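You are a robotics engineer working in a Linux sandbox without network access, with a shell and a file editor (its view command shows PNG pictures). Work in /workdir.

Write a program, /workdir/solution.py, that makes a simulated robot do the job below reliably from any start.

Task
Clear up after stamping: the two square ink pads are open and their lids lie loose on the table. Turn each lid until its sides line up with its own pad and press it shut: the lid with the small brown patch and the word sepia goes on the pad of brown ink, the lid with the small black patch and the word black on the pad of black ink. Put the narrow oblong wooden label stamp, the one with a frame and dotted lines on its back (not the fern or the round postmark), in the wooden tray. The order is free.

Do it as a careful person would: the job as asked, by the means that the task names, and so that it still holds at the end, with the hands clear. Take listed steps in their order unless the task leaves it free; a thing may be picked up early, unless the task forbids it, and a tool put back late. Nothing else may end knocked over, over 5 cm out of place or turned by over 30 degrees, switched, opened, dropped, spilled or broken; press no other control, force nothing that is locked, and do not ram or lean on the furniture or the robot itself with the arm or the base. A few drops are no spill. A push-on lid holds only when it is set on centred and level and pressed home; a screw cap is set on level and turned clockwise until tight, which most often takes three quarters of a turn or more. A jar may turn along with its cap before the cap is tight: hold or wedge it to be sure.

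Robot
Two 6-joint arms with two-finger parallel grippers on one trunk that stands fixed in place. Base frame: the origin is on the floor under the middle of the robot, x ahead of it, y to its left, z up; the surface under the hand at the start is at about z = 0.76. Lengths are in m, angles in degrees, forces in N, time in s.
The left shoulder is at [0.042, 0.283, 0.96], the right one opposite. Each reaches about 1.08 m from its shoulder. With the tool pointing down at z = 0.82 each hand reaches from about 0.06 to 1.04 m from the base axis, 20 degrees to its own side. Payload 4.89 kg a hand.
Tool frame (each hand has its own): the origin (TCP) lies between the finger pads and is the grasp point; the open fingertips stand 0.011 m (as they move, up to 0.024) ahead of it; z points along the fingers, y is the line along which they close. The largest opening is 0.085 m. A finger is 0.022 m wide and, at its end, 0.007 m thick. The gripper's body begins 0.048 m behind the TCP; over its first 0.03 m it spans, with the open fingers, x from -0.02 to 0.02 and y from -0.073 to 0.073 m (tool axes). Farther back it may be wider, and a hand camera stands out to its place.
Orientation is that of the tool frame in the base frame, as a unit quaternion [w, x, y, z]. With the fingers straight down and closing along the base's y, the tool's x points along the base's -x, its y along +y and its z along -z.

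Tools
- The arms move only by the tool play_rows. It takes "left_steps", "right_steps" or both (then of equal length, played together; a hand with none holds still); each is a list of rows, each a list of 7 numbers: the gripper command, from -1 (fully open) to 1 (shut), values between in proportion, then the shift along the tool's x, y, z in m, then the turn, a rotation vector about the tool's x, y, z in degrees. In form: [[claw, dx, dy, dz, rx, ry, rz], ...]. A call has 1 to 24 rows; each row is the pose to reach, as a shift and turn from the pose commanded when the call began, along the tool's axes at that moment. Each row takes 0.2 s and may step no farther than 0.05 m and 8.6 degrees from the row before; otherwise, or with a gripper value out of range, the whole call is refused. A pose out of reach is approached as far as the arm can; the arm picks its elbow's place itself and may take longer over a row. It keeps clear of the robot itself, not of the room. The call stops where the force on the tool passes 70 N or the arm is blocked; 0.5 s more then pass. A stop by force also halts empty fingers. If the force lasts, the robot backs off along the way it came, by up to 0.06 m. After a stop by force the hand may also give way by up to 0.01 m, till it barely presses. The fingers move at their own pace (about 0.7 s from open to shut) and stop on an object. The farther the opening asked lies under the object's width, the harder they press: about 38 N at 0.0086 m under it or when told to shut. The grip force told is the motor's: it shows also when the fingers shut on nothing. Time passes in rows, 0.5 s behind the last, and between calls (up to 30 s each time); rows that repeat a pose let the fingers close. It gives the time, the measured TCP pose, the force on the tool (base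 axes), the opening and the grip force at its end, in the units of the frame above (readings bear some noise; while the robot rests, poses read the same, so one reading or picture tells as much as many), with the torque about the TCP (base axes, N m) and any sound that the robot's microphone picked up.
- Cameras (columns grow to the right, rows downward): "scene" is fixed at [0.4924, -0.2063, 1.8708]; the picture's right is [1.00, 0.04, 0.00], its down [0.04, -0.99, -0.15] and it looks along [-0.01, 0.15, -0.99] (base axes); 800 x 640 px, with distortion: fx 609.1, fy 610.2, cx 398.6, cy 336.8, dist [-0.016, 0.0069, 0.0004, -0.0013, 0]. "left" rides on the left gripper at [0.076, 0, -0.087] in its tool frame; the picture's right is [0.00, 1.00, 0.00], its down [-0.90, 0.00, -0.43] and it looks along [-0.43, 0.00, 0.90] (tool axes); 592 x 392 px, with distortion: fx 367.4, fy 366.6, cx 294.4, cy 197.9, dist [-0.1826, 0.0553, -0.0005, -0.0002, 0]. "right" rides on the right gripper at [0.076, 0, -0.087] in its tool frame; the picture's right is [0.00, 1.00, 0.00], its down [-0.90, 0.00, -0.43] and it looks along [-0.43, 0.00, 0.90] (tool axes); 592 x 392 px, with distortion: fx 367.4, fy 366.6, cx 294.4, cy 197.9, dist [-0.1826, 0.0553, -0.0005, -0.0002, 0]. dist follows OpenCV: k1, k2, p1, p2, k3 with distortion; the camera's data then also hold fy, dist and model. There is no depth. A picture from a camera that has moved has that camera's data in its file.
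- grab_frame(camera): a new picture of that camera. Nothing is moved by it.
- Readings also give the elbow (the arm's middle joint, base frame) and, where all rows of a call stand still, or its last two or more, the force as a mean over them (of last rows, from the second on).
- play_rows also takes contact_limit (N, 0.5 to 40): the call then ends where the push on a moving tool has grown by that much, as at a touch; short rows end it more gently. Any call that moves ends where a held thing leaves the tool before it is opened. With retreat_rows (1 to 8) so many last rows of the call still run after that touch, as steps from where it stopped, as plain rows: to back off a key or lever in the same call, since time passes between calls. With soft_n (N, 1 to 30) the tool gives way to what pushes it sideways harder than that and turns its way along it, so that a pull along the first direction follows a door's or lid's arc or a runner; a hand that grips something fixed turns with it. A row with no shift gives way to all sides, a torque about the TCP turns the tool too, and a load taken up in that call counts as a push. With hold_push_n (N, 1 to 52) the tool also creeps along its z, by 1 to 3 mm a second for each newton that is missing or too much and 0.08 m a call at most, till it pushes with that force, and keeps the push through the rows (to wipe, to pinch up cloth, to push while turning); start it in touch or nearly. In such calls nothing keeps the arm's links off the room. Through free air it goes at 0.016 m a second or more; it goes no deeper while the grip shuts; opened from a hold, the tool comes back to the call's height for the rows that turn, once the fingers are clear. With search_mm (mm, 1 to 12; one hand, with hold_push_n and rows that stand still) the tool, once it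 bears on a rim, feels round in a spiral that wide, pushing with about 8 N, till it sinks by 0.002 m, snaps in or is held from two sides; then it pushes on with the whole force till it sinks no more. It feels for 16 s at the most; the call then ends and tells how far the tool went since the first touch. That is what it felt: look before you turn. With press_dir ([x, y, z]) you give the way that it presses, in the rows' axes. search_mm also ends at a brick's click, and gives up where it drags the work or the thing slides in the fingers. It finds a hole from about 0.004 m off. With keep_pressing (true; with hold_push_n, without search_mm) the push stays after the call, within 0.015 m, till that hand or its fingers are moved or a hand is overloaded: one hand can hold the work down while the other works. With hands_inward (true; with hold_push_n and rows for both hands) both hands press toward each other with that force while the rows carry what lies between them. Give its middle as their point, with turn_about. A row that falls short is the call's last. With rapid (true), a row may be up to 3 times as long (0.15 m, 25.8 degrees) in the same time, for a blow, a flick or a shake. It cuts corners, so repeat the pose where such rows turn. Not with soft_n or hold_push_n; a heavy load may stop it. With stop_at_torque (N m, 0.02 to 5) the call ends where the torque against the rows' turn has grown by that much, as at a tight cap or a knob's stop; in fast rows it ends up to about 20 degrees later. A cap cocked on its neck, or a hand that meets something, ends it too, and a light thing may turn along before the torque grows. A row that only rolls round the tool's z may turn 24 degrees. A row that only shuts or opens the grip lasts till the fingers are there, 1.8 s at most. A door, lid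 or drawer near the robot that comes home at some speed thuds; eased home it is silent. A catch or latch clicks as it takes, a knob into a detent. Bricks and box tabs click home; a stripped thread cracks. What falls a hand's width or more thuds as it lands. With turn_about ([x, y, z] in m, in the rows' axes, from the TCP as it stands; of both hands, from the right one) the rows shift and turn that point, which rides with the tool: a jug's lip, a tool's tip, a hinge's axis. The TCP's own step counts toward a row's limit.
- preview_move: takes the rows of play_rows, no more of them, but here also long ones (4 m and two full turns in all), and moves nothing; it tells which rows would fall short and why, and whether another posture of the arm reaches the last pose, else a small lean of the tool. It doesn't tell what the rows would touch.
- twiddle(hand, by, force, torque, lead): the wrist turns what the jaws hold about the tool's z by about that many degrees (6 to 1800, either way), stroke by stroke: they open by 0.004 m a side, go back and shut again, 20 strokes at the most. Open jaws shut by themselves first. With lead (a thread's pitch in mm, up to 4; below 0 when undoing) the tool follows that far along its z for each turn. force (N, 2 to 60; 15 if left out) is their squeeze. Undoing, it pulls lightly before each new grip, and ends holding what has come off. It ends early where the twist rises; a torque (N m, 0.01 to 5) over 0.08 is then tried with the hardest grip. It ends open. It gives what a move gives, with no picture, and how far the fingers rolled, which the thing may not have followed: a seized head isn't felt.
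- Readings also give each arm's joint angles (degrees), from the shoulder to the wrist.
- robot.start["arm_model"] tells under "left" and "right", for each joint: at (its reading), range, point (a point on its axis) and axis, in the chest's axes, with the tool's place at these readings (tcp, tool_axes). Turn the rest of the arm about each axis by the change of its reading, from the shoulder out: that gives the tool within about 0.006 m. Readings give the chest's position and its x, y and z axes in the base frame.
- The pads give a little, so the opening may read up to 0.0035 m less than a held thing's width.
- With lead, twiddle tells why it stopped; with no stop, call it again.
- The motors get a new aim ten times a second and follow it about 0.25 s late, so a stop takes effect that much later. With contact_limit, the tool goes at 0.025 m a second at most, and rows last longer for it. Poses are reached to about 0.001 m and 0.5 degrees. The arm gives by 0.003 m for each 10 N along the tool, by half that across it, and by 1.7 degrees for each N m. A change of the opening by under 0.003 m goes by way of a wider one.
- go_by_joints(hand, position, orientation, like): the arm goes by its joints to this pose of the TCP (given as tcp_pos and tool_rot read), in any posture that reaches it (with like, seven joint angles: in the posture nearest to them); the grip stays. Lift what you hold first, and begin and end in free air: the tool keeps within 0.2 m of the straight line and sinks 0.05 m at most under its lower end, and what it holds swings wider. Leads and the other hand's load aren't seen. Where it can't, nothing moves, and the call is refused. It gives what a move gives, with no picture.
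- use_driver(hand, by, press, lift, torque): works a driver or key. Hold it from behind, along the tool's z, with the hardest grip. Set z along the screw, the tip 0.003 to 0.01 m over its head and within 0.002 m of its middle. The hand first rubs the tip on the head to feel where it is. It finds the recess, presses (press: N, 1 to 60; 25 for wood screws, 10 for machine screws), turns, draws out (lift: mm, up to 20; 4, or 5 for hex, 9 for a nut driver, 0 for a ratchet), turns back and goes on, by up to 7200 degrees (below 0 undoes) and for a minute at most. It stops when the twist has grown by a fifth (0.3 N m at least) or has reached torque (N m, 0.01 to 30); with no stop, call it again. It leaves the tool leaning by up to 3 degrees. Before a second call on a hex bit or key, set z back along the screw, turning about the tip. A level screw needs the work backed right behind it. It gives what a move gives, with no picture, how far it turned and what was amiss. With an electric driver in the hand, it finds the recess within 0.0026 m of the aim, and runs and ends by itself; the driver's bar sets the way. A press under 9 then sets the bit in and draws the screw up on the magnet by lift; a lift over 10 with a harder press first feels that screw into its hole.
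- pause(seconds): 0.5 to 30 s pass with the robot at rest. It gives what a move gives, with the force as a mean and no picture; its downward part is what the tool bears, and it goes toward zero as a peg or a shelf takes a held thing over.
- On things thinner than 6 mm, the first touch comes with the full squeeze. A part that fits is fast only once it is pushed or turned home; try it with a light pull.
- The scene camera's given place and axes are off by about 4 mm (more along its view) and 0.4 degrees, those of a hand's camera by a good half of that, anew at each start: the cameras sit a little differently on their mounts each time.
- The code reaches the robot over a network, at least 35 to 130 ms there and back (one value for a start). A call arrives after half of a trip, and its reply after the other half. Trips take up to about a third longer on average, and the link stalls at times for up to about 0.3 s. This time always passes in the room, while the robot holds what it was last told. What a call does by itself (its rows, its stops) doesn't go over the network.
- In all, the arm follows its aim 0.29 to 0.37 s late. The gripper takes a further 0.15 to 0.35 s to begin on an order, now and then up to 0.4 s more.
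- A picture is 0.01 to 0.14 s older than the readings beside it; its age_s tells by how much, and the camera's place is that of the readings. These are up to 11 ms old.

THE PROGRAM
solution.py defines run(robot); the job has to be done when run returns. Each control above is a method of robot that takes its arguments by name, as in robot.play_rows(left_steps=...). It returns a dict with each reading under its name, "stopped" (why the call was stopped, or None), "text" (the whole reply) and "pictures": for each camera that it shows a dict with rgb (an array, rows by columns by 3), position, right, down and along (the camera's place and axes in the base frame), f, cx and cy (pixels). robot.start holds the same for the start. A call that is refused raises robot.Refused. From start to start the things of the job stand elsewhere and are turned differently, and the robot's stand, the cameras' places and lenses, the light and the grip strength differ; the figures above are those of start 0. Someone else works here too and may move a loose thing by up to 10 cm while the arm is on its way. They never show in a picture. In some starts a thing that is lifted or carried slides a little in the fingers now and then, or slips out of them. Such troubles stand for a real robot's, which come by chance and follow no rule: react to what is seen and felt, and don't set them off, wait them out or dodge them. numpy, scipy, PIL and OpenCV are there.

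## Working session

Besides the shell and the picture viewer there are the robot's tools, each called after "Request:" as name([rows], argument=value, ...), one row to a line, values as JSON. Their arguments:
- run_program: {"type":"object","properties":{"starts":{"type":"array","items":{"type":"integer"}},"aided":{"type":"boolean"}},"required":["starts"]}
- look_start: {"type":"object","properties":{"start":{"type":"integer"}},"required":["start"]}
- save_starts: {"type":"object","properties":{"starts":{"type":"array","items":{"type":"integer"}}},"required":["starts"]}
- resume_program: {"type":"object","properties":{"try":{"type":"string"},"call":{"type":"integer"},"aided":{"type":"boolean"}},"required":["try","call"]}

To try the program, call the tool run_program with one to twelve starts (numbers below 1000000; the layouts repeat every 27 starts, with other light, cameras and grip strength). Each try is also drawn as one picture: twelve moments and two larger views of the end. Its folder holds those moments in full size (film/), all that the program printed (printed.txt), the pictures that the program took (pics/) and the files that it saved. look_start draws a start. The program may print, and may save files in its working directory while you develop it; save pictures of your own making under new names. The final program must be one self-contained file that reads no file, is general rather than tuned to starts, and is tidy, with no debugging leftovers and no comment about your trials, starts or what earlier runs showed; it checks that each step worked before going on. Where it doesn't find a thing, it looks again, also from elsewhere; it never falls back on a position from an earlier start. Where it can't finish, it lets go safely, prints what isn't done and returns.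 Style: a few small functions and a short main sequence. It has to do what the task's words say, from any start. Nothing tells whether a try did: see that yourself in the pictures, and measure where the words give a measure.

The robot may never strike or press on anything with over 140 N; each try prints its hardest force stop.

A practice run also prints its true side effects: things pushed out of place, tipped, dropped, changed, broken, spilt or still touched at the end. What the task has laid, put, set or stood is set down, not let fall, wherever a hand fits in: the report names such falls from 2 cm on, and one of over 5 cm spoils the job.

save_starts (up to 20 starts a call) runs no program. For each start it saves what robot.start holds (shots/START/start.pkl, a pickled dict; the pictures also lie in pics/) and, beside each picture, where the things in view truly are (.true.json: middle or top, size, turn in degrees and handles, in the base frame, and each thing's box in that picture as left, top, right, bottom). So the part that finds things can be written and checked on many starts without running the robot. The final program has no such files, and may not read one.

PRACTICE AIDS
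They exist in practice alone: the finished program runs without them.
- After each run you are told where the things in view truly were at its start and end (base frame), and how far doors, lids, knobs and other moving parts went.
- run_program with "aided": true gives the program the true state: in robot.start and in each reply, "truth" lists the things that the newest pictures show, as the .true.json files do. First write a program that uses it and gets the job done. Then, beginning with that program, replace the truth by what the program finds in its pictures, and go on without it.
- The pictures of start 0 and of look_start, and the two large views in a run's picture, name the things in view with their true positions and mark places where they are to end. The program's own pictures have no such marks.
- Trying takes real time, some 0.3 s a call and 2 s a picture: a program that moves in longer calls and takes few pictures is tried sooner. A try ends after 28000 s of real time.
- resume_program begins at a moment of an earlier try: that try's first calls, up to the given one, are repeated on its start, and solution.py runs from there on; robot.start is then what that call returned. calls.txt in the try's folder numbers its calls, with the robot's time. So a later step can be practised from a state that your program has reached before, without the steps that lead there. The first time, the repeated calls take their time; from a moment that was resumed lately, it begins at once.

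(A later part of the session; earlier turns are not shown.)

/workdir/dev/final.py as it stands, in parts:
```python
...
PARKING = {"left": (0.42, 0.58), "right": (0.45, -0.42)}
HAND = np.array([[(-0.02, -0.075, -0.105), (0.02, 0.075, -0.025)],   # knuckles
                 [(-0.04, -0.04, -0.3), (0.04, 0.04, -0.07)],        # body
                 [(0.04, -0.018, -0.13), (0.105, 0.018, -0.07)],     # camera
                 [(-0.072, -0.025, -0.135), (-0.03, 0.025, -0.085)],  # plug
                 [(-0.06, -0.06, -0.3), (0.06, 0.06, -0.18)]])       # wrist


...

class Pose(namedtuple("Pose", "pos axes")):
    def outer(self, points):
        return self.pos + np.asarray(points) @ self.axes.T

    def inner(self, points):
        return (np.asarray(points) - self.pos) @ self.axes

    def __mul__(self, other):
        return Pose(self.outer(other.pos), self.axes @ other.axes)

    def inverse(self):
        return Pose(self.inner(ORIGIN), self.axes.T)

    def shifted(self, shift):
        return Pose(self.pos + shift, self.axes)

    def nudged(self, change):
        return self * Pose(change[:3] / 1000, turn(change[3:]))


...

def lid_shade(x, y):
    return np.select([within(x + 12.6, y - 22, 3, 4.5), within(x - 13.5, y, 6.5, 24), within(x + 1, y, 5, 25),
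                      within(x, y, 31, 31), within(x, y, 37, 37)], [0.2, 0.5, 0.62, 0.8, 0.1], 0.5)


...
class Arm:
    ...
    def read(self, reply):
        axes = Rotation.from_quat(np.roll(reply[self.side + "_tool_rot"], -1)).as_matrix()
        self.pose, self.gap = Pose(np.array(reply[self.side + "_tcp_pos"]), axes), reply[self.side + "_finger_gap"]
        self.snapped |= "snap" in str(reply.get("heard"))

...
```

```bash
cd /workdir; sed -n 270,800p dev/final.py
```

```text
def confirm(picture, kind, pose):
    """The pose of the thing close under the hand, which must still lie where it was seen."""
    if kind.face:
        seen = fit(picture, kind, pose, FREE)
    else:
        _, found = max((next(matches(picture, kind, pose.pos, 0.015, rise), (0, pose))
                        for rise in np.linspace(-0.009, 0.009, 7)), key=lambda option: option[0])
        there = print_match(picture, kind, found) > 0.42 and abs(found.axes[:, 0] @ pose.axes[:, 0]) > 0.98
        seen = Pose(np.r_[found.pos[:2], pose.pos[2]], pose.axes) if there else None
    require(seen, f"the {kind.name} has been moved")
    return seen


def heights(picture, other, points, cell):
    """Heights over the table by stereo. The rows of points run from the first camera toward the other."""
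    images = [view.colours(points) for view in (picture, other)]
    seen = cv2.erode(np.uint8(np.isfinite(images[0] + images[1]).all(2)), np.ones((9, 9)))
    images = [np.uint8(15.9 * np.sqrt(np.nan_to_num(image))) for image in images]
    textured = cv2.morphologyEx(images[0], cv2.MORPH_GRADIENT, np.ones((5, 5))).max(2) > 12
    matcher = cv2.StereoSGBM_create(minDisparity=-4, numDisparities=48, blockSize=5, P1=600, P2=3600, preFilterCap=31,
                                    disp12MaxDiff=1, uniquenessRatio=10, speckleWindowSize=80, speckleRange=1,
                                    mode=cv2.STEREO_SGBM_MODE_HH)
    shift = matcher.compute(*images) / 16 * cell
    height = (picture.camera.pos[2] - TABLE) * shift / (distance(picture.camera.pos, other.camera.pos) + shift)
    return np.where(seen & textured & (shift > -4 * cell), height, np.nan)


def raised_points(before, picture, after, centre, cell=0.0012):
    """Points that stand over the table as seen both with the picture before and the one after."""
    points = grid(Pose(centre, turn(heading(after.camera.pos - before.camera.pos) * UP)), (0.3, 0.26), cell)
    ahead, behind = heights(picture, after, points, cell), heights(picture, before, points[:, ::-1], cell)[:, ::-1]
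    height = np.where(abs(ahead - behind) < 0.008, (ahead + behind) / 2, np.nan)
    height -= np.nanmedian(height) - 0.001
    raised = cv2.erode(np.uint8(height > 0.007), np.ones((3, 3))) > 0
    share = height[raised][:, None] / (picture.camera.pos[2] - TABLE)
    return points[raised] + share * (picture.camera.pos - points[raised])


# The arm

class Arm:
    def __init__(self, robot, side):
        self.robot, self.side, self.zone = robot, side, ZONES[side]
        self.base = np.array(robot.start["chest position"]) + robot.start["arm_model"][side]["point"][0]
        self.claw, self.held, self.snapped, self.mount_error, self.last_seen = -1.0, 0.0, False, np.zeros(6), {}
        self.bumps = np.zeros((0, 3))  # where the fingers have met something
        self.barred = [(self.base, 0.215), (self.base * (1, -1, 1), 0.31), LAMP_CORNER]  # the wrist keeps out of these
        self.read(robot.start)

    def read(self, reply):
        axes = Rotation.from_quat(np.roll(reply[self.side + "_tool_rot"], -1)).as_matrix()
        self.pose, self.gap = Pose(np.array(reply[self.side + "_tcp_pos"]), axes), reply[self.side + "_finger_gap"]
        self.snapped |= "snap" in str(reply.get("heard"))

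    def posture(self, pose):
        """How far the arm is stretched, its swing about its base and the roll of its wrist."""
        wrist = pose.outer(WRIST) - self.base
        swing = heading(wrist) + np.sign(self.base[1]) * np.degrees(np.arcsin(min(1, 0.134 / np.hypot(*wrist[:2]))))
        ahead, aside, _ = turn(swing * UP).T
        link = np.cross(pose.axes[:, 2], aside)
        forearm_end = wrist - 0.1 * link / np.linalg.norm(link)
        return np.hypot(forearm_end @ ahead, forearm_end[2]), swing, heading(-link @ pose.axes)

    def reaches(self, pose, leeway=0.0):
        span, _, roll = self.posture(pose)
        return (0.17 - leeway < span < 0.803 + leeway and abs(roll) < 168 + 1000 * leeway
                and all(distance(pose.outer(WRIST), centre) > radius - leeway for centre, radius in self.barred))

    def coordinates(self, pose):
        _, swing, roll = self.posture(pose)
        angles = Rotation.from_matrix(pose.axes @ DOWNWARD).as_euler("ZYX", degrees=True)
        angles[0] += 360 * np.round((swing + roll - angles[0]) / 360)
        return np.r_[pose.pos, angles]

    def path(self, start, goal, step=0.03):
        """Poses from start to goal that turn the wrist the way round that it can go; bowed only to stay in reach."""
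        first, last = self.coordinates(start), self.coordinates(goal)
        outward = np.r_[turn(heading(start.pos + goal.pos - 2 * self.base) * UP)[:, 0], 0, 0, 0]
        for bow in (0, -0.04, 0.04, -0.08, 0.08, -0.15, 0.15, 0):
            length = np.linalg.norm(goal.pos - start.pos) + 3 * abs(bow)
            shares = np.linspace(0, 1, int(max(length / step, abs(last - first)[3:].sum() / 7)) + 2)[1:, None]
            rows = first + shares * (last - first) + bow * np.sin(np.pi * shares) * outward
            turns = Rotation.from_euler("ZYX", rows[:, 3:], degrees=True).as_matrix() @ DOWNWARD
            poses = list(map(Pose, rows[:, :3], turns))
            if all(self.reaches(pose, 0.006) for pose in poses):
                break
        return poses

    def play(self, poses, **options):
        """Go through the poses and return why the arm was stopped, if it was."""
        steps = [self.pose.inverse() * pose for pose in poses]
        rows = [[self.claw, *step.pos.tolist(), *Rotation.from_matrix(step.axes).as_rotvec(degrees=True).tolist()]
                for step in steps]
        try:
            reply = self.robot.play_rows(**{self.side + "_steps": rows}, **options)
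        except self.robot.Refused as refusal:
            raise Trouble(f"a move was refused: {refusal}") from refusal
        self.read(reply)
        lost = "left the tool" in str(reply["stopped"])
        if self.held and (lost or self.gap < self.held - 0.006):
            self.held = 0.0
            raise Trouble("it slipped out of the fingers")
        return None if lost else reply["stopped"]

    def move(self, *goals, tolerance=0.006):
        for goal in goals:
            for _ in range(5):
                poses = self.path(self.pose, goal) + [goal]
                stopped = self.play(poses[:24])
                require(not stopped, f"the arm was stopped: {stopped}")
                miss = np.linalg.norm(self.pose.pos - goal.pos) if len(poses) <= 24 else np.inf
                if miss < tolerance:
                    break
            if miss > max(0.01, tolerance):
                self.barred.append((goal.outer(WRIST), 0.08))
                raise Trouble("the arm could not get there")

    def feel(self, goal, force):
        """Move a short way gently, and tell whether a touch ended it."""
        way = [Pose(pos, goal.axes) for pos in np.linspace(self.pose.pos, goal.pos, 13)[1:]]
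        return bool(self.play(way + [goal], contact_limit=force))

    def grip(self, opening):
        self.claw, self.held = 1 - 2 * opening / OPEN, 0.0
        self.play([self.pose] * 2)

    def look(self):
        picture = Picture(self.robot.grab_frame(camera=self.side)["pictures"][self.side], self.pose.outer(CAMERA))
        picture.camera = picture.camera.nudged(self.mount_error)
        return picture


# Looking

def aim(axes, target, height, pitch=22):
    """The tool pose that has the camera so high over the target and sees it so many degrees off the tool's axis."""
    ray = axes @ turn([0, -pitch, 0])[:, 2]
    return Pose(target + height * ray / ray[2] - axes @ CAMERA, axes)


def viewpoints(arm, targets, height):
    """Tool poses within reach, all turned alike, that look down on the targets most steeply."""
    roll = arm.posture(arm.pose)[2]

    def cost(option):
        return abs(option[1] + 22) + 0.1 * abs(arm.posture(aim(tool_axes(*option), targets[0], height))[2] - roll)

    for option in sorted(itertools.product(range(-180, 180, 15), range(-50, 21, 10)), key=cost):
        poses = [aim(tool_axes(*option), target, height) for target in targets]
        if all(map(arm.reaches, poses)):
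            return poses
    raise Trouble("the camera cannot be brought over the place")


def spot(arm, kind, ink, place, radius=0.25):
    """Look down on a place and return the thing's pose if it lies near."""
    arm.move(*viewpoints(arm, [np.r_[place[:2], TABLE]], 0.4), tolerance=0.12)
    return locate(arm.look(), kind, ink, place, radius)


def places(arm, kind, ink):
    """Where to look: where the thing was last, where the scene camera suggests, then all over the arm's zone."""
    if (kind.name, ink) in arm.last_seen:
        yield arm.last_seen[kind.name, ink].pos
    (low, high), middle = arm.zone, arm.zone.mean(0)
    scene = Picture(arm.robot.grab_frame(camera="scene")["pictures"]["scene"])
    guesses = (pose.pos for _, pose in matches(scene, kind, middle, distance(low, middle)))
    yield from itertools.islice((at for at in guesses if np.all((low < at[:2]) & (at[:2] < high))), 3)
    spots = itertools.product(*(np.arange(a + 0.1, b, 0.2) for a, b in zip(low, high)))
    yield from sorted(map(np.array, spots), key=lambda at: distance(at, middle))


def find(arm, kind, ink=None):
    for place in places(arm, kind, ink):
        pose = spot(arm, kind, ink, place)
        if pose and distance(pose.pos, place) > 0.06:
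            pose = spot(arm, kind, ink, pose.pos)
        if pose:
            arm.last_seen[kind.name, ink] = pose
            return pose
    raise Trouble(f"the {kind.name} was not found")


def inspect_rubber(arm, rubber):
    """How and where a tumbled stamp lies, told by its rubber as seen from two sides, or None if this is no rubber."""
    views = []
    for pose in viewpoints(arm, rubber.outer([(0, -0.06, 0), (0, 0.06, 0)]), 0.36):
        arm.move(pose, tolerance=0.03)
        views.append(rubber_patch(arm.look(), rubber.pos) or (rubber, 0, 0))
    poses, lengths, widths = zip(*views)
    if max(widths) < 0.005 or distance(poses[0].pos, poses[1].pos) > 0.02:
        return None
    kind = UPTURNED if min(widths) > 0.022 else ON_SIDE if max(lengths) > 0.039 else ON_END
    axes = rubber.axes @ turn(180 * (widths[0] > widths[1]) * UP)  # y is the side from which more rubber shows
    middle = (poses[0].pos + poses[1].pos) / 2 - (0 if kind is UPTURNED else 0.013) * axes[:, 1]
    return kind, Pose(np.r_[middle[:2], TABLE + 0.003 + kind.size[2]], axes)


def find_tumbled(arm):
    """How and where the stamp lies if it leans or has tumbled over near where the hand left it, else None."""
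    last = arm.last_seen.get((STAMP.name, None))
    if not last or spot(arm, STAMP, None, last.pos):
        return None
    picture = arm.look()
    _, guess = next(matches(picture, LEANING, last.pos, 0.12), (0, last))
    leaning = locate(picture, LEANING, None, last.pos, 0.12) or spot(arm, LEANING, None, guess.pos, 0.06)
    patch = rubber_patch(picture, last.pos)
    return (LEANING, leaning) if leaning else patch and inspect_rubber(arm, patch[0])


def calibrate(arm, lid):
    """Find how the hand's camera sits on its mount by looking at one lid from several sides."""
    views = []
    for yaw, lean, height, aside in ((-90, -45, 0.34, 0), (-90, -20, 0.5, 0), (-90, 10, 0.28, 0), (0, -10, 0.31, 0.14),
                                     (0, -10, 0.31, -0.14), (90, 10, 0.28, 0), (90, -20, 0.5, 0), (90, -45, 0.34, 0)):
        goal = aim(tool_axes(yaw, lean), lid.pos, height) * Pose(np.array([0, aside, 0]), LEVEL)
        if arm.reaches(goal):
            arm.move(goal)
            picture = arm.look()
            seen = locate(picture, LID, None, lid.pos, 0.025)
            require(seen, "the lid was lost from sight")
            views.append((picture, *edge_rays(picture, LID, seen, 0.003)))

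    def errors(x):
        mount, pose, glare = x[:6], lid.nudged(x[6:12]), x[12]
        return np.concatenate([mount / [3, 3, 3, 0.3, 0.3, 0.3]] + [
            edge_errors(LID, pose.inverse() * picture.camera.nudged(mount), rays, sides)
            - 1000 * glare * picture.pixel_size(lid.pos) for picture, rays, sides in views])

    result = least_squares(errors, np.zeros(13), loss="soft_l1")
    require(np.median(abs(result.fun)) < 0.3, "the views of the lid disagree")
    arm.mount_error = result.x[:6]


def scan(arm, start, end, step=0.06):
    """Points on top of all that stands on the table along the way between two places."""
    way = step * turn(heading(end - start) * UP)[:, 0]
    stops = [np.r_[end[:2], TABLE] - k * way for k in range(int(distance(start, end) / step) + 2, -2, -1)]
    pictures = []
    for pose in viewpoints(arm, stops, 0.46):
        arm.move(pose)
        pictures.append(arm.look())
        pictures[-1].rgb[235:, :190] = pictures[-1].rgb[235:, -190:] = np.nan  # the fingers
    tops = np.concatenate([raised_points(*pictures[k - 1:k + 2], stops[k]) for k in range(1, len(stops) - 1)])
    cells, counts = np.unique(np.round(tops / 0.005), axis=0, return_counts=True)
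    return cells[counts > 3] * 0.005


# Planning

def grasp(kind, quarter, lean, offset):
    """The tool's pose in the thing's frame, and the thing's width between the fingers."""
    width, axes = kind.size[1 - quarter % 2], tool_axes(90 * quarter, lean)
    depth = min(kind.size[2] - 0.0015, 0.018) - 0.011 * abs(np.sin(np.radians(lean)))
    tips = offset * kind.size[1] * tool_axes(90 * quarter)[:, 0] - depth * UP
    return Pose(tips - np.interp(width, *FINGERTIPS) * axes[:, 2], axes), width


def resting(kind, floor):
    """The pose in which the thing is set down on this spot of a floor."""
    axes = floor.axes @ turn([-kind.roll, 0, 0])
    return Pose(floor.pos + abs(axes[2]) @ kind.size / 2 * UP + kind.size[2] / 2 * axes[:, 2], axes)


def backed(pose, height):
    """The pose drawn back along the tool's axis till it is at least this high."""
    return pose.shifted(pose.axes[:, 2] * max(0, height - pose.pos[2]) / pose.axes[2, 2])


def without(cloud, kind, pose):
    points = pose.inner(cloud)
    return cloud[~(within(points[:, 0], points[:, 1], *kind.size[:2] / 2 + 0.008) & (points[:, 2] < 0.05))]


def clearance(cloud, pose, boxes):
    """The least gap between the cloud and the boxes. Only tall things make it negative: low ones can be felt for."""
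    cloud = cloud[distance(cloud, pose.pos) < 0.3]
    points = pose.inner(cloud)[:, None]
    gaps = np.linalg.norm(np.maximum(np.maximum(boxes[:, 0] - points, points - boxes[:, 1]), 0), axis=2)
    return (gaps.min(1) + np.where(cloud[:, 2] < TABLE + 0.04, 0.003, -0.001)).min(initial=1.0)


def room(arm, cloud, poses, kind, hold, width):
    """How much room the hand and its load have at these poses; below zero if one is out of reach."""
    if not all(map(arm.reaches, poses)):
        return -1.0
    spread, tips = min(OPEN, width + PLAY) / 2 + 0.011, np.interp(width, *FINGERTIPS)
    hand = np.r_[HAND, [[(-0.011, -spread, -0.025), (0.011, spread, tips)]]]
    load = np.array([[kind.size * (-0.5, -0.5, -1), kind.size * (0.5, 0.5, 0)]])
    return min(min(clearance(cloud, pose, hand), clearance(cloud, pose * hold.inverse(), load))
               for pose in poses)


def approach(arm, goal):
    hover = goal.shifted(HOVER * UP)
    return [goal, hover] + arm.path(hover, backed(hover, CLEAR_HEIGHT), 0.05)


def peek(goal, shut):
    """The tool pose beside the hover from which the camera sees the pad past the lid in the fingers."""
    far_edge = shut.pos + PAD.face * turn(heading(goal.axes[:, 0]) * UP)[:, 0]
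    return aim(goal.axes, far_edge, goal.outer(CAMERA)[2] + HOVER - shut.pos[2], 2)


def plan(arm, cloud, kind, source, targets):
    """Choose a hold that is clear both where the thing lies and where it goes, and its pose there."""
    def rate(place, hold, width):
        goal = place * hold
        if not (arm.reaches(goal) and -0.43 < goal.axes[2, 0] < 0.65):  # leaning more, camera or forearm hang too low
            return -1.0, place, hold, width
        poses = approach(arm, goal) + ([peek(goal, place)] if kind is LID and place is not source else [])
        return room(arm, cloud, poses, kind, hold, width), place, hold, width

    options = []
    alike = [(1,), (3,)] if kind.roll else [range(4)]
    for lean, offset, quarters in itertools.product(range(-40, 26, 5), (-0.2, 0, 0.2), alike):
        grasps = [grasp(kind, quarter, lean, offset) for quarter in quarters]
        (take_room, _, hold, width), (put_room, target, put, _) = (
            max((rate(place, *grip) for place in spots for grip in grasps), key=lambda o: min(o[0], 0.022) - 0.1 * o[3])
            for spots in ([source], targets))
        merit = min(take_room, 0.014) + min(put_room, 0.022) - 0.0002 * abs(lean + 3) - 0.005 * abs(offset)
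        if min(take_room, put_room) > 0:
            options.append((merit, hold, width, target * put * hold.inverse()))
    require(options, f"there is no room for the hand at the {kind.name} or where it goes")
    return max(options, key=lambda option: option[0])[1:]


# Handling

class Transfer:
    """One try at taking a thing from where it lies to one of its target poses."""

    def __init__(self, arm, kind, ink, source, targets):
        self.arm, self.kind, self.key, self.source = arm, kind, (kind.name, ink), source
        tops = scan(arm, source.pos, targets[0].pos)
        for pose in [source] + targets:
            tops = without(tops, kind, pose)
        columns = [tops[tops[:, 2] - drop > TABLE] - drop * UP for drop in np.arange(0, 0.2, 0.02)]
        self.cloud = np.concatenate(columns + [tops[tops[:, 2] > TABLE + 0.08] + 0.025 * UP, arm.bumps])
        self.hold, self.width, self.target = plan(arm, self.cloud, kind, source, targets)
        self.opening = min(OPEN, self.width + PLAY)

    def room(self, poses):
        return room(self.arm, self.cloud, poses, self.kind, self.hold, self.width)

    def pick(self):
        arm, kind = self.arm, self.kind
        hover = (self.source * self.hold).shifted(HOVER * UP)
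        arm.move(backed(hover, CLEAR_HEIGHT))
        arm.grip(self.opening)
        arm.move(hover)
        if kind is LID or kind is STAMP:
            self.source = confirm(arm.look(), kind, self.source)
        goal = self.source * self.hold
        arm.move(goal.shifted(HOVER * UP), tolerance=0.0015)
        if arm.feel(goal, 8):
            arm.bumps = np.r_[arm.bumps, arm.pose.outer([(0, side * self.opening, 0.012) for side in (-0.6, 0.6)])]
            raise Trouble(f"the fingers met something beside the {kind.name}")
        arm.grip(self.width - SQUEEZE)
        if abs(arm.gap - self.width) > 0.005:
            arm.grip(self.opening)
            raise Trouble(f"the fingers missed the {kind.name}")
        arm.held = arm.gap

    def route(self, start, goal):
        """Stops on the lowest clear way between two poses: straight or, if that gives more room, by a corner."""
        def merit(stops):
            rooms = np.array([self.room([pose]) for leg in map(self.arm.path, stops, stops[1:]) for pose in leg])
            clear = rooms.min() > min(0.017, 0.8 * self.room([stops[0], stops[-1]]))
            return clear, -np.maximum(0.03 - rooms, 0).sum() - 0.002 * len(rooms)

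        corners = [goal.shifted(turn(angle * UP)[:, 0] * size) for angle in range(0, 360, 30) for size in (0.08, 0.15)]
        for height in np.linspace(CARRY_HEIGHT, CLEAR_HEIGHT, 5):
            ways = [[backed(pose, height) for pose in way]
                    for way in [(start, goal)] + [(start, corner, goal) for corner in corners]]
            best = ways[0] if merit(ways[0])[0] else max(ways, key=merit)
            if merit(best)[0]:
                return best
        return ways[0]

    def carry_over(self, pose):
        arm, start, goal = self.arm, self.arm.pose.shifted(HOVER * UP), (pose * self.hold).shifted(HOVER * UP)
        stops = self.route(start, goal)
        arm.move(start, *stops, goal)

    def set_down(self, pose):
        self.carry_over(pose)
        goal = pose * self.hold
        touched = self.arm.feel(goal.shifted(-0.008 * UP), 5)
        require(touched and self.arm.pose.pos[2] < goal.pos[2] + 0.017, f"the {self.kind.name} did not come to rest")

    def measure_hold(self):
        picture, expected = self.arm.look(), self.arm.pose * self.hold.inverse()
        lid = fit(picture, LID, expected, FREE) or fit(picture, LID, expected.shifted(-0.008 * UP), FREE)
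        require(lid, "the lid sits badly in the fingers")
        self.hold = lid.inverse() * self.arm.pose
        return picture, lid

    def check_pad(self):
        """Look past the lid at the pad, and set the target by where it lies."""
        self.arm.move(peek(self.target * self.hold, self.target))
        picture, lid = self.measure_hold()
        corners = lid.outer(list(itertools.product((-0.038, 0.038), (-0.038, 0.038), (0, -LID.size[2]))))
        picture.rgb[max(0, int(picture.pixels(corners)[:, 1].min())):] = np.nan
        match, pad = next(matches(picture, PAD, self.target.pos, 0.06), (0, self.target))
        quarters = np.round(heading(self.target.axes[:, 0] @ pad.axes) / 90)
        pad = fit(picture, PAD, pad * Pose(ORIGIN, turn(90 * quarters * UP)), SLIDE)
        require(pad and match > 0.4, "the pad has been moved")
        self.target = pad.shifted(SHUT_LID_OVER_PAD * UP)

    def line_up(self, height):
        goal = self.target * self.hold
        require(self.room([goal, goal.shifted(height * UP)]) > 0, "the lid has slid too far in the fingers")
        self.arm.move(goal.shifted(height * UP), tolerance=0.0015)
        return goal

    def press(self):
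        """Push the lid down on its pad, and harder if it sits at the right height but has not snapped."""
        self.line_up(0.02)
        self.measure_hold()
        goal = self.line_up(0.014)
        for force, depth in ((14, 0.007), (25, 0.011)):
            self.arm.feel(goal.shifted(-depth * UP), force)
            if self.arm.snapped or abs(self.arm.pose.pos[2] - goal.pos[2]) > 0.005:
                return

    def press_shut(self):
        for _ in range(2):
            self.carry_over(self.target)
            self.check_pad()
            self.press()
            if self.arm.snapped:
                return
        raise Trouble("the lid did not snap shut")

    def put_back(self):
        """Set the thing down where it came from or, failing that, right under the hand."""
        try:
            self.set_down(self.source)
        except Trouble:
            if self.arm.held:
                self.arm.feel(self.arm.pose.shifted((TABLE - self.arm.pose.pos[2]) * UP), 5)

    def let_go(self):
        arm = self.arm
        arm.last_seen[self.key] = arm.pose * self.hold.inverse()
        if arm.held:
            arm.grip(self.opening)
        above = arm.pose.shifted(HOVER * UP)
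        arm.move(above, backed(above, CLEAR_HEIGHT))
        arm.grip(OPEN)

    def run(self, deliver):
        """Pick the thing up, deliver it and draw the hand back."""
        try:
            self.pick()
            deliver()
        except Trouble:
            if self.arm.held and not self.arm.snapped:
                self.put_back()
            raise
        finally:
            self.let_go()


# The job

def stow_stamp(arm):
    floor = find(arm, TRAY).shifted((TRAY_FLOOR - TRAY.size[2]) * UP)
    kind, stamp = find_tumbled(arm) or (STAMP, find(arm, STAMP))
    targets = [resting(kind, floor * Pose(np.array([along, 0, 0]), turn(yaw * UP)))
               for along in (0, -0.05, 0.05) for yaw in (range(0, 360, 90) if kind.roll else [0])]
    transfer = Transfer(arm, kind, None, stamp, targets)
    transfer.run(lambda: transfer.set_down(transfer.target))
    require(kind is not UPTURNED, "the stamp still lies on its side")
    x, y, _ = find(arm, TRAY).inner(find(arm, STAMP).pos)
    require(within(x, y, *TRAY.size[:2] / 2 - 0.02), "the stamp lies outside the tray")


def shut_pad(arm, ink):
    if not arm.mount_error.any():
        calibrate(arm, find(arm, LID, ink))
    if not arm.snapped:
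        lid, pad = find(arm, LID, ink), arm.last_seen.get((PAD.name, ink))
        if not pad or distance(lid.pos, pad.pos) > 0.11:  # a lid that lies nearer may hide the pad
            pad = find(arm, PAD, ink)
        transfer = Transfer(arm, LID, ink, lid, [pad.shifted(SHUT_LID_OVER_PAD * UP)])
        transfer.run(transfer.press_shut)
    lid, pad = find(arm, LID, ink), arm.last_seen[PAD.name, ink]
    require(distance(lid.pos, pad.pos) < 0.03, "the lid is not on its pad")


def park(arm):
    """Draw the hand straight back, which clears the lamp, and only then aside."""
    above, parked = backed(arm.pose, CLEAR_HEIGHT), Pose(np.r_[PARKING[arm.side], TABLE + 0.34], tool_axes(0))
    arm.move(above, Pose(np.r_[parked.pos[0], above.pos[1:]], parked.axes), parked)


def attempt(job, description):
    for _ in range(10):
        try:
            return job()
        except Trouble as trouble:
            complaint = trouble
    print(f"Not done: {description} ({complaint}).")


def run(robot):
    left, right = Arm(robot, "left"), Arm(robot, "right")
    for arm in (left, right):
        attempt(lambda: park(arm), f"moving the {arm.side} arm aside")
    attempt(lambda: stow_stamp(right), "putting the label stamp in the tray")
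    attempt(lambda: park(right), "moving the right arm aside")
    for ink in ("black", "brown"):
        left.snapped = False
        attempt(lambda: shut_pad(left, ink), f"shutting the pad of {ink} ink")
    attempt(lambda: park(left), "moving the left arm aside")
```

```bash
cd /workdir; diff dev/main_021.py dev/main.py; cat dev/strip.py; cat dev/build.sh; ls runs | tail -5; ls runs/$(ls runs | tail -1) | head -20
```

```text
19c19
< LAMP_CORNER = np.array([0.78, -0.38]), 0.25  # centre and radius of the part of the desk that the lamp hangs over
---
> LAMP_CORNER = np.array([0.8, -0.36]), 0.27  # centre and radius of the part of the desk that the lamp hangs over
780c780,782
<     arm.move(backed(arm.pose, CLEAR_HEIGHT), Pose(np.r_[PARKING[arm.side], TABLE + 0.34], tool_axes(0)))
---
>     """Draw the hand straight back, which clears the lamp, and only then aside."""
>     above, parked = backed(arm.pose, CLEAR_HEIGHT), Pose(np.r_[PARKING[arm.side], TABLE + 0.34], tool_axes(0))
>     arm.move(above, Pose(np.r_[parked.pos[0], above.pos[1:]], parked.axes), parked)
795c797,798
<     attempt(lambda: park(left), "moving the left arm aside")
---
>     for arm in (left, right):
>         attempt(lambda: park(arm), f"moving the {arm.side} arm aside")
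import re,ast
s=open('/workdir/dev/main.py').read()
s=re.sub(r'(?m)^ *log\(.*\n','',s)
def rep(a,b):
    global s
    assert s.count(a)==1,(s.count(a),a); s=s.replace(a,b)
rep(", (lean, offset, take_room, put_room)))","))")
rep("key=lambda option: option[0])[1:4]","key=lambda option: option[0])[1:]")
rep("        except Trouble as trouble:\n            if self.arm.held and not","        except Trouble:\n            if self.arm.held and not")
ast.parse(s); assert not re.search(r'(?<![.\w])log\(',s)
open('/workdir/dev/final.py','w').write(s)
cd /workdir/dev; cat main.py dbg.py > ../solution.py; python -c "import ast;ast.parse(open('../solution.py').read())"
021_start126
021_start127
021_start130
021_start131
021_start132
calls.txt
carries.pkl
film
film.png
log.txt
pics
printed.txt
rec.pkl
solution.py
```

```bash
cd /workdir; python - <<'EOF'
s=open('dev/main.py').read()
def rep(a,b):
    global s
    assert s.count(a)==1,(s.count(a),a); s=s.replace(a,b)
rep('''HAND = np.array([[(-0.02, -0.075, -0.105), (0.02, 0.075, -0.025)],   # knuckles
                 [(-0.04, -0.04, -0.3), (0.04, 0.04, -0.07)],        # body
                 [(0.04, -0.018, -0.13), (0.105, 0.018, -0.07)],     # camera
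                 [(-0.072, -0.025, -0.135), (-0.03, 0.025, -0.085)],  # plug
                 [(-0.06, -0.06, -0.3), (0.06, 0.06, -0.18)]])       # wrist
''','''HAND = np.array([[(-0.02, -0.075, -0.105), (0.02, 0.075, -0.025)],    # boxes in the tool frame: knuckles
                 [(-0.04, -0.04, -0.3), (0.04, 0.04, -0.07)],         # body
                 [(0.04, -0.018, -0.13), (0.105, 0.018, -0.07)],      # camera
                 [(-0.072, -0.025, -0.135), (-0.03, 0.025, -0.085)],  # plug
                 [(-0.06, -0.06, -0.3), (0.06, 0.06, -0.18)]])        # wrist
''')
rep('''class Pose(namedtuple("Pose", "pos axes")):
''','''class Pose(namedtuple("Pose", "pos axes")):
    """A frame. outer() takes points from it to the frame that it is given in, inner() the other way."""

''')
rep('''def lid_shade(x, y):
''','''# How light each thing is from above, at x and y in mm from its middle.

def lid_shade(x, y):
''')
open('dev/main.py','w').write(s)
EOF
python dev/strip.py; cp dev/final.py solution.py; python -m pyflakes solution.py 2>&1 | head; awk 'length>120' solution.py | wc -l; wc -l solution.py; cp dev/main.py dev/main_022.py
```

```text
python3.13: No module named pyflakes
0
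790 solution.py
```

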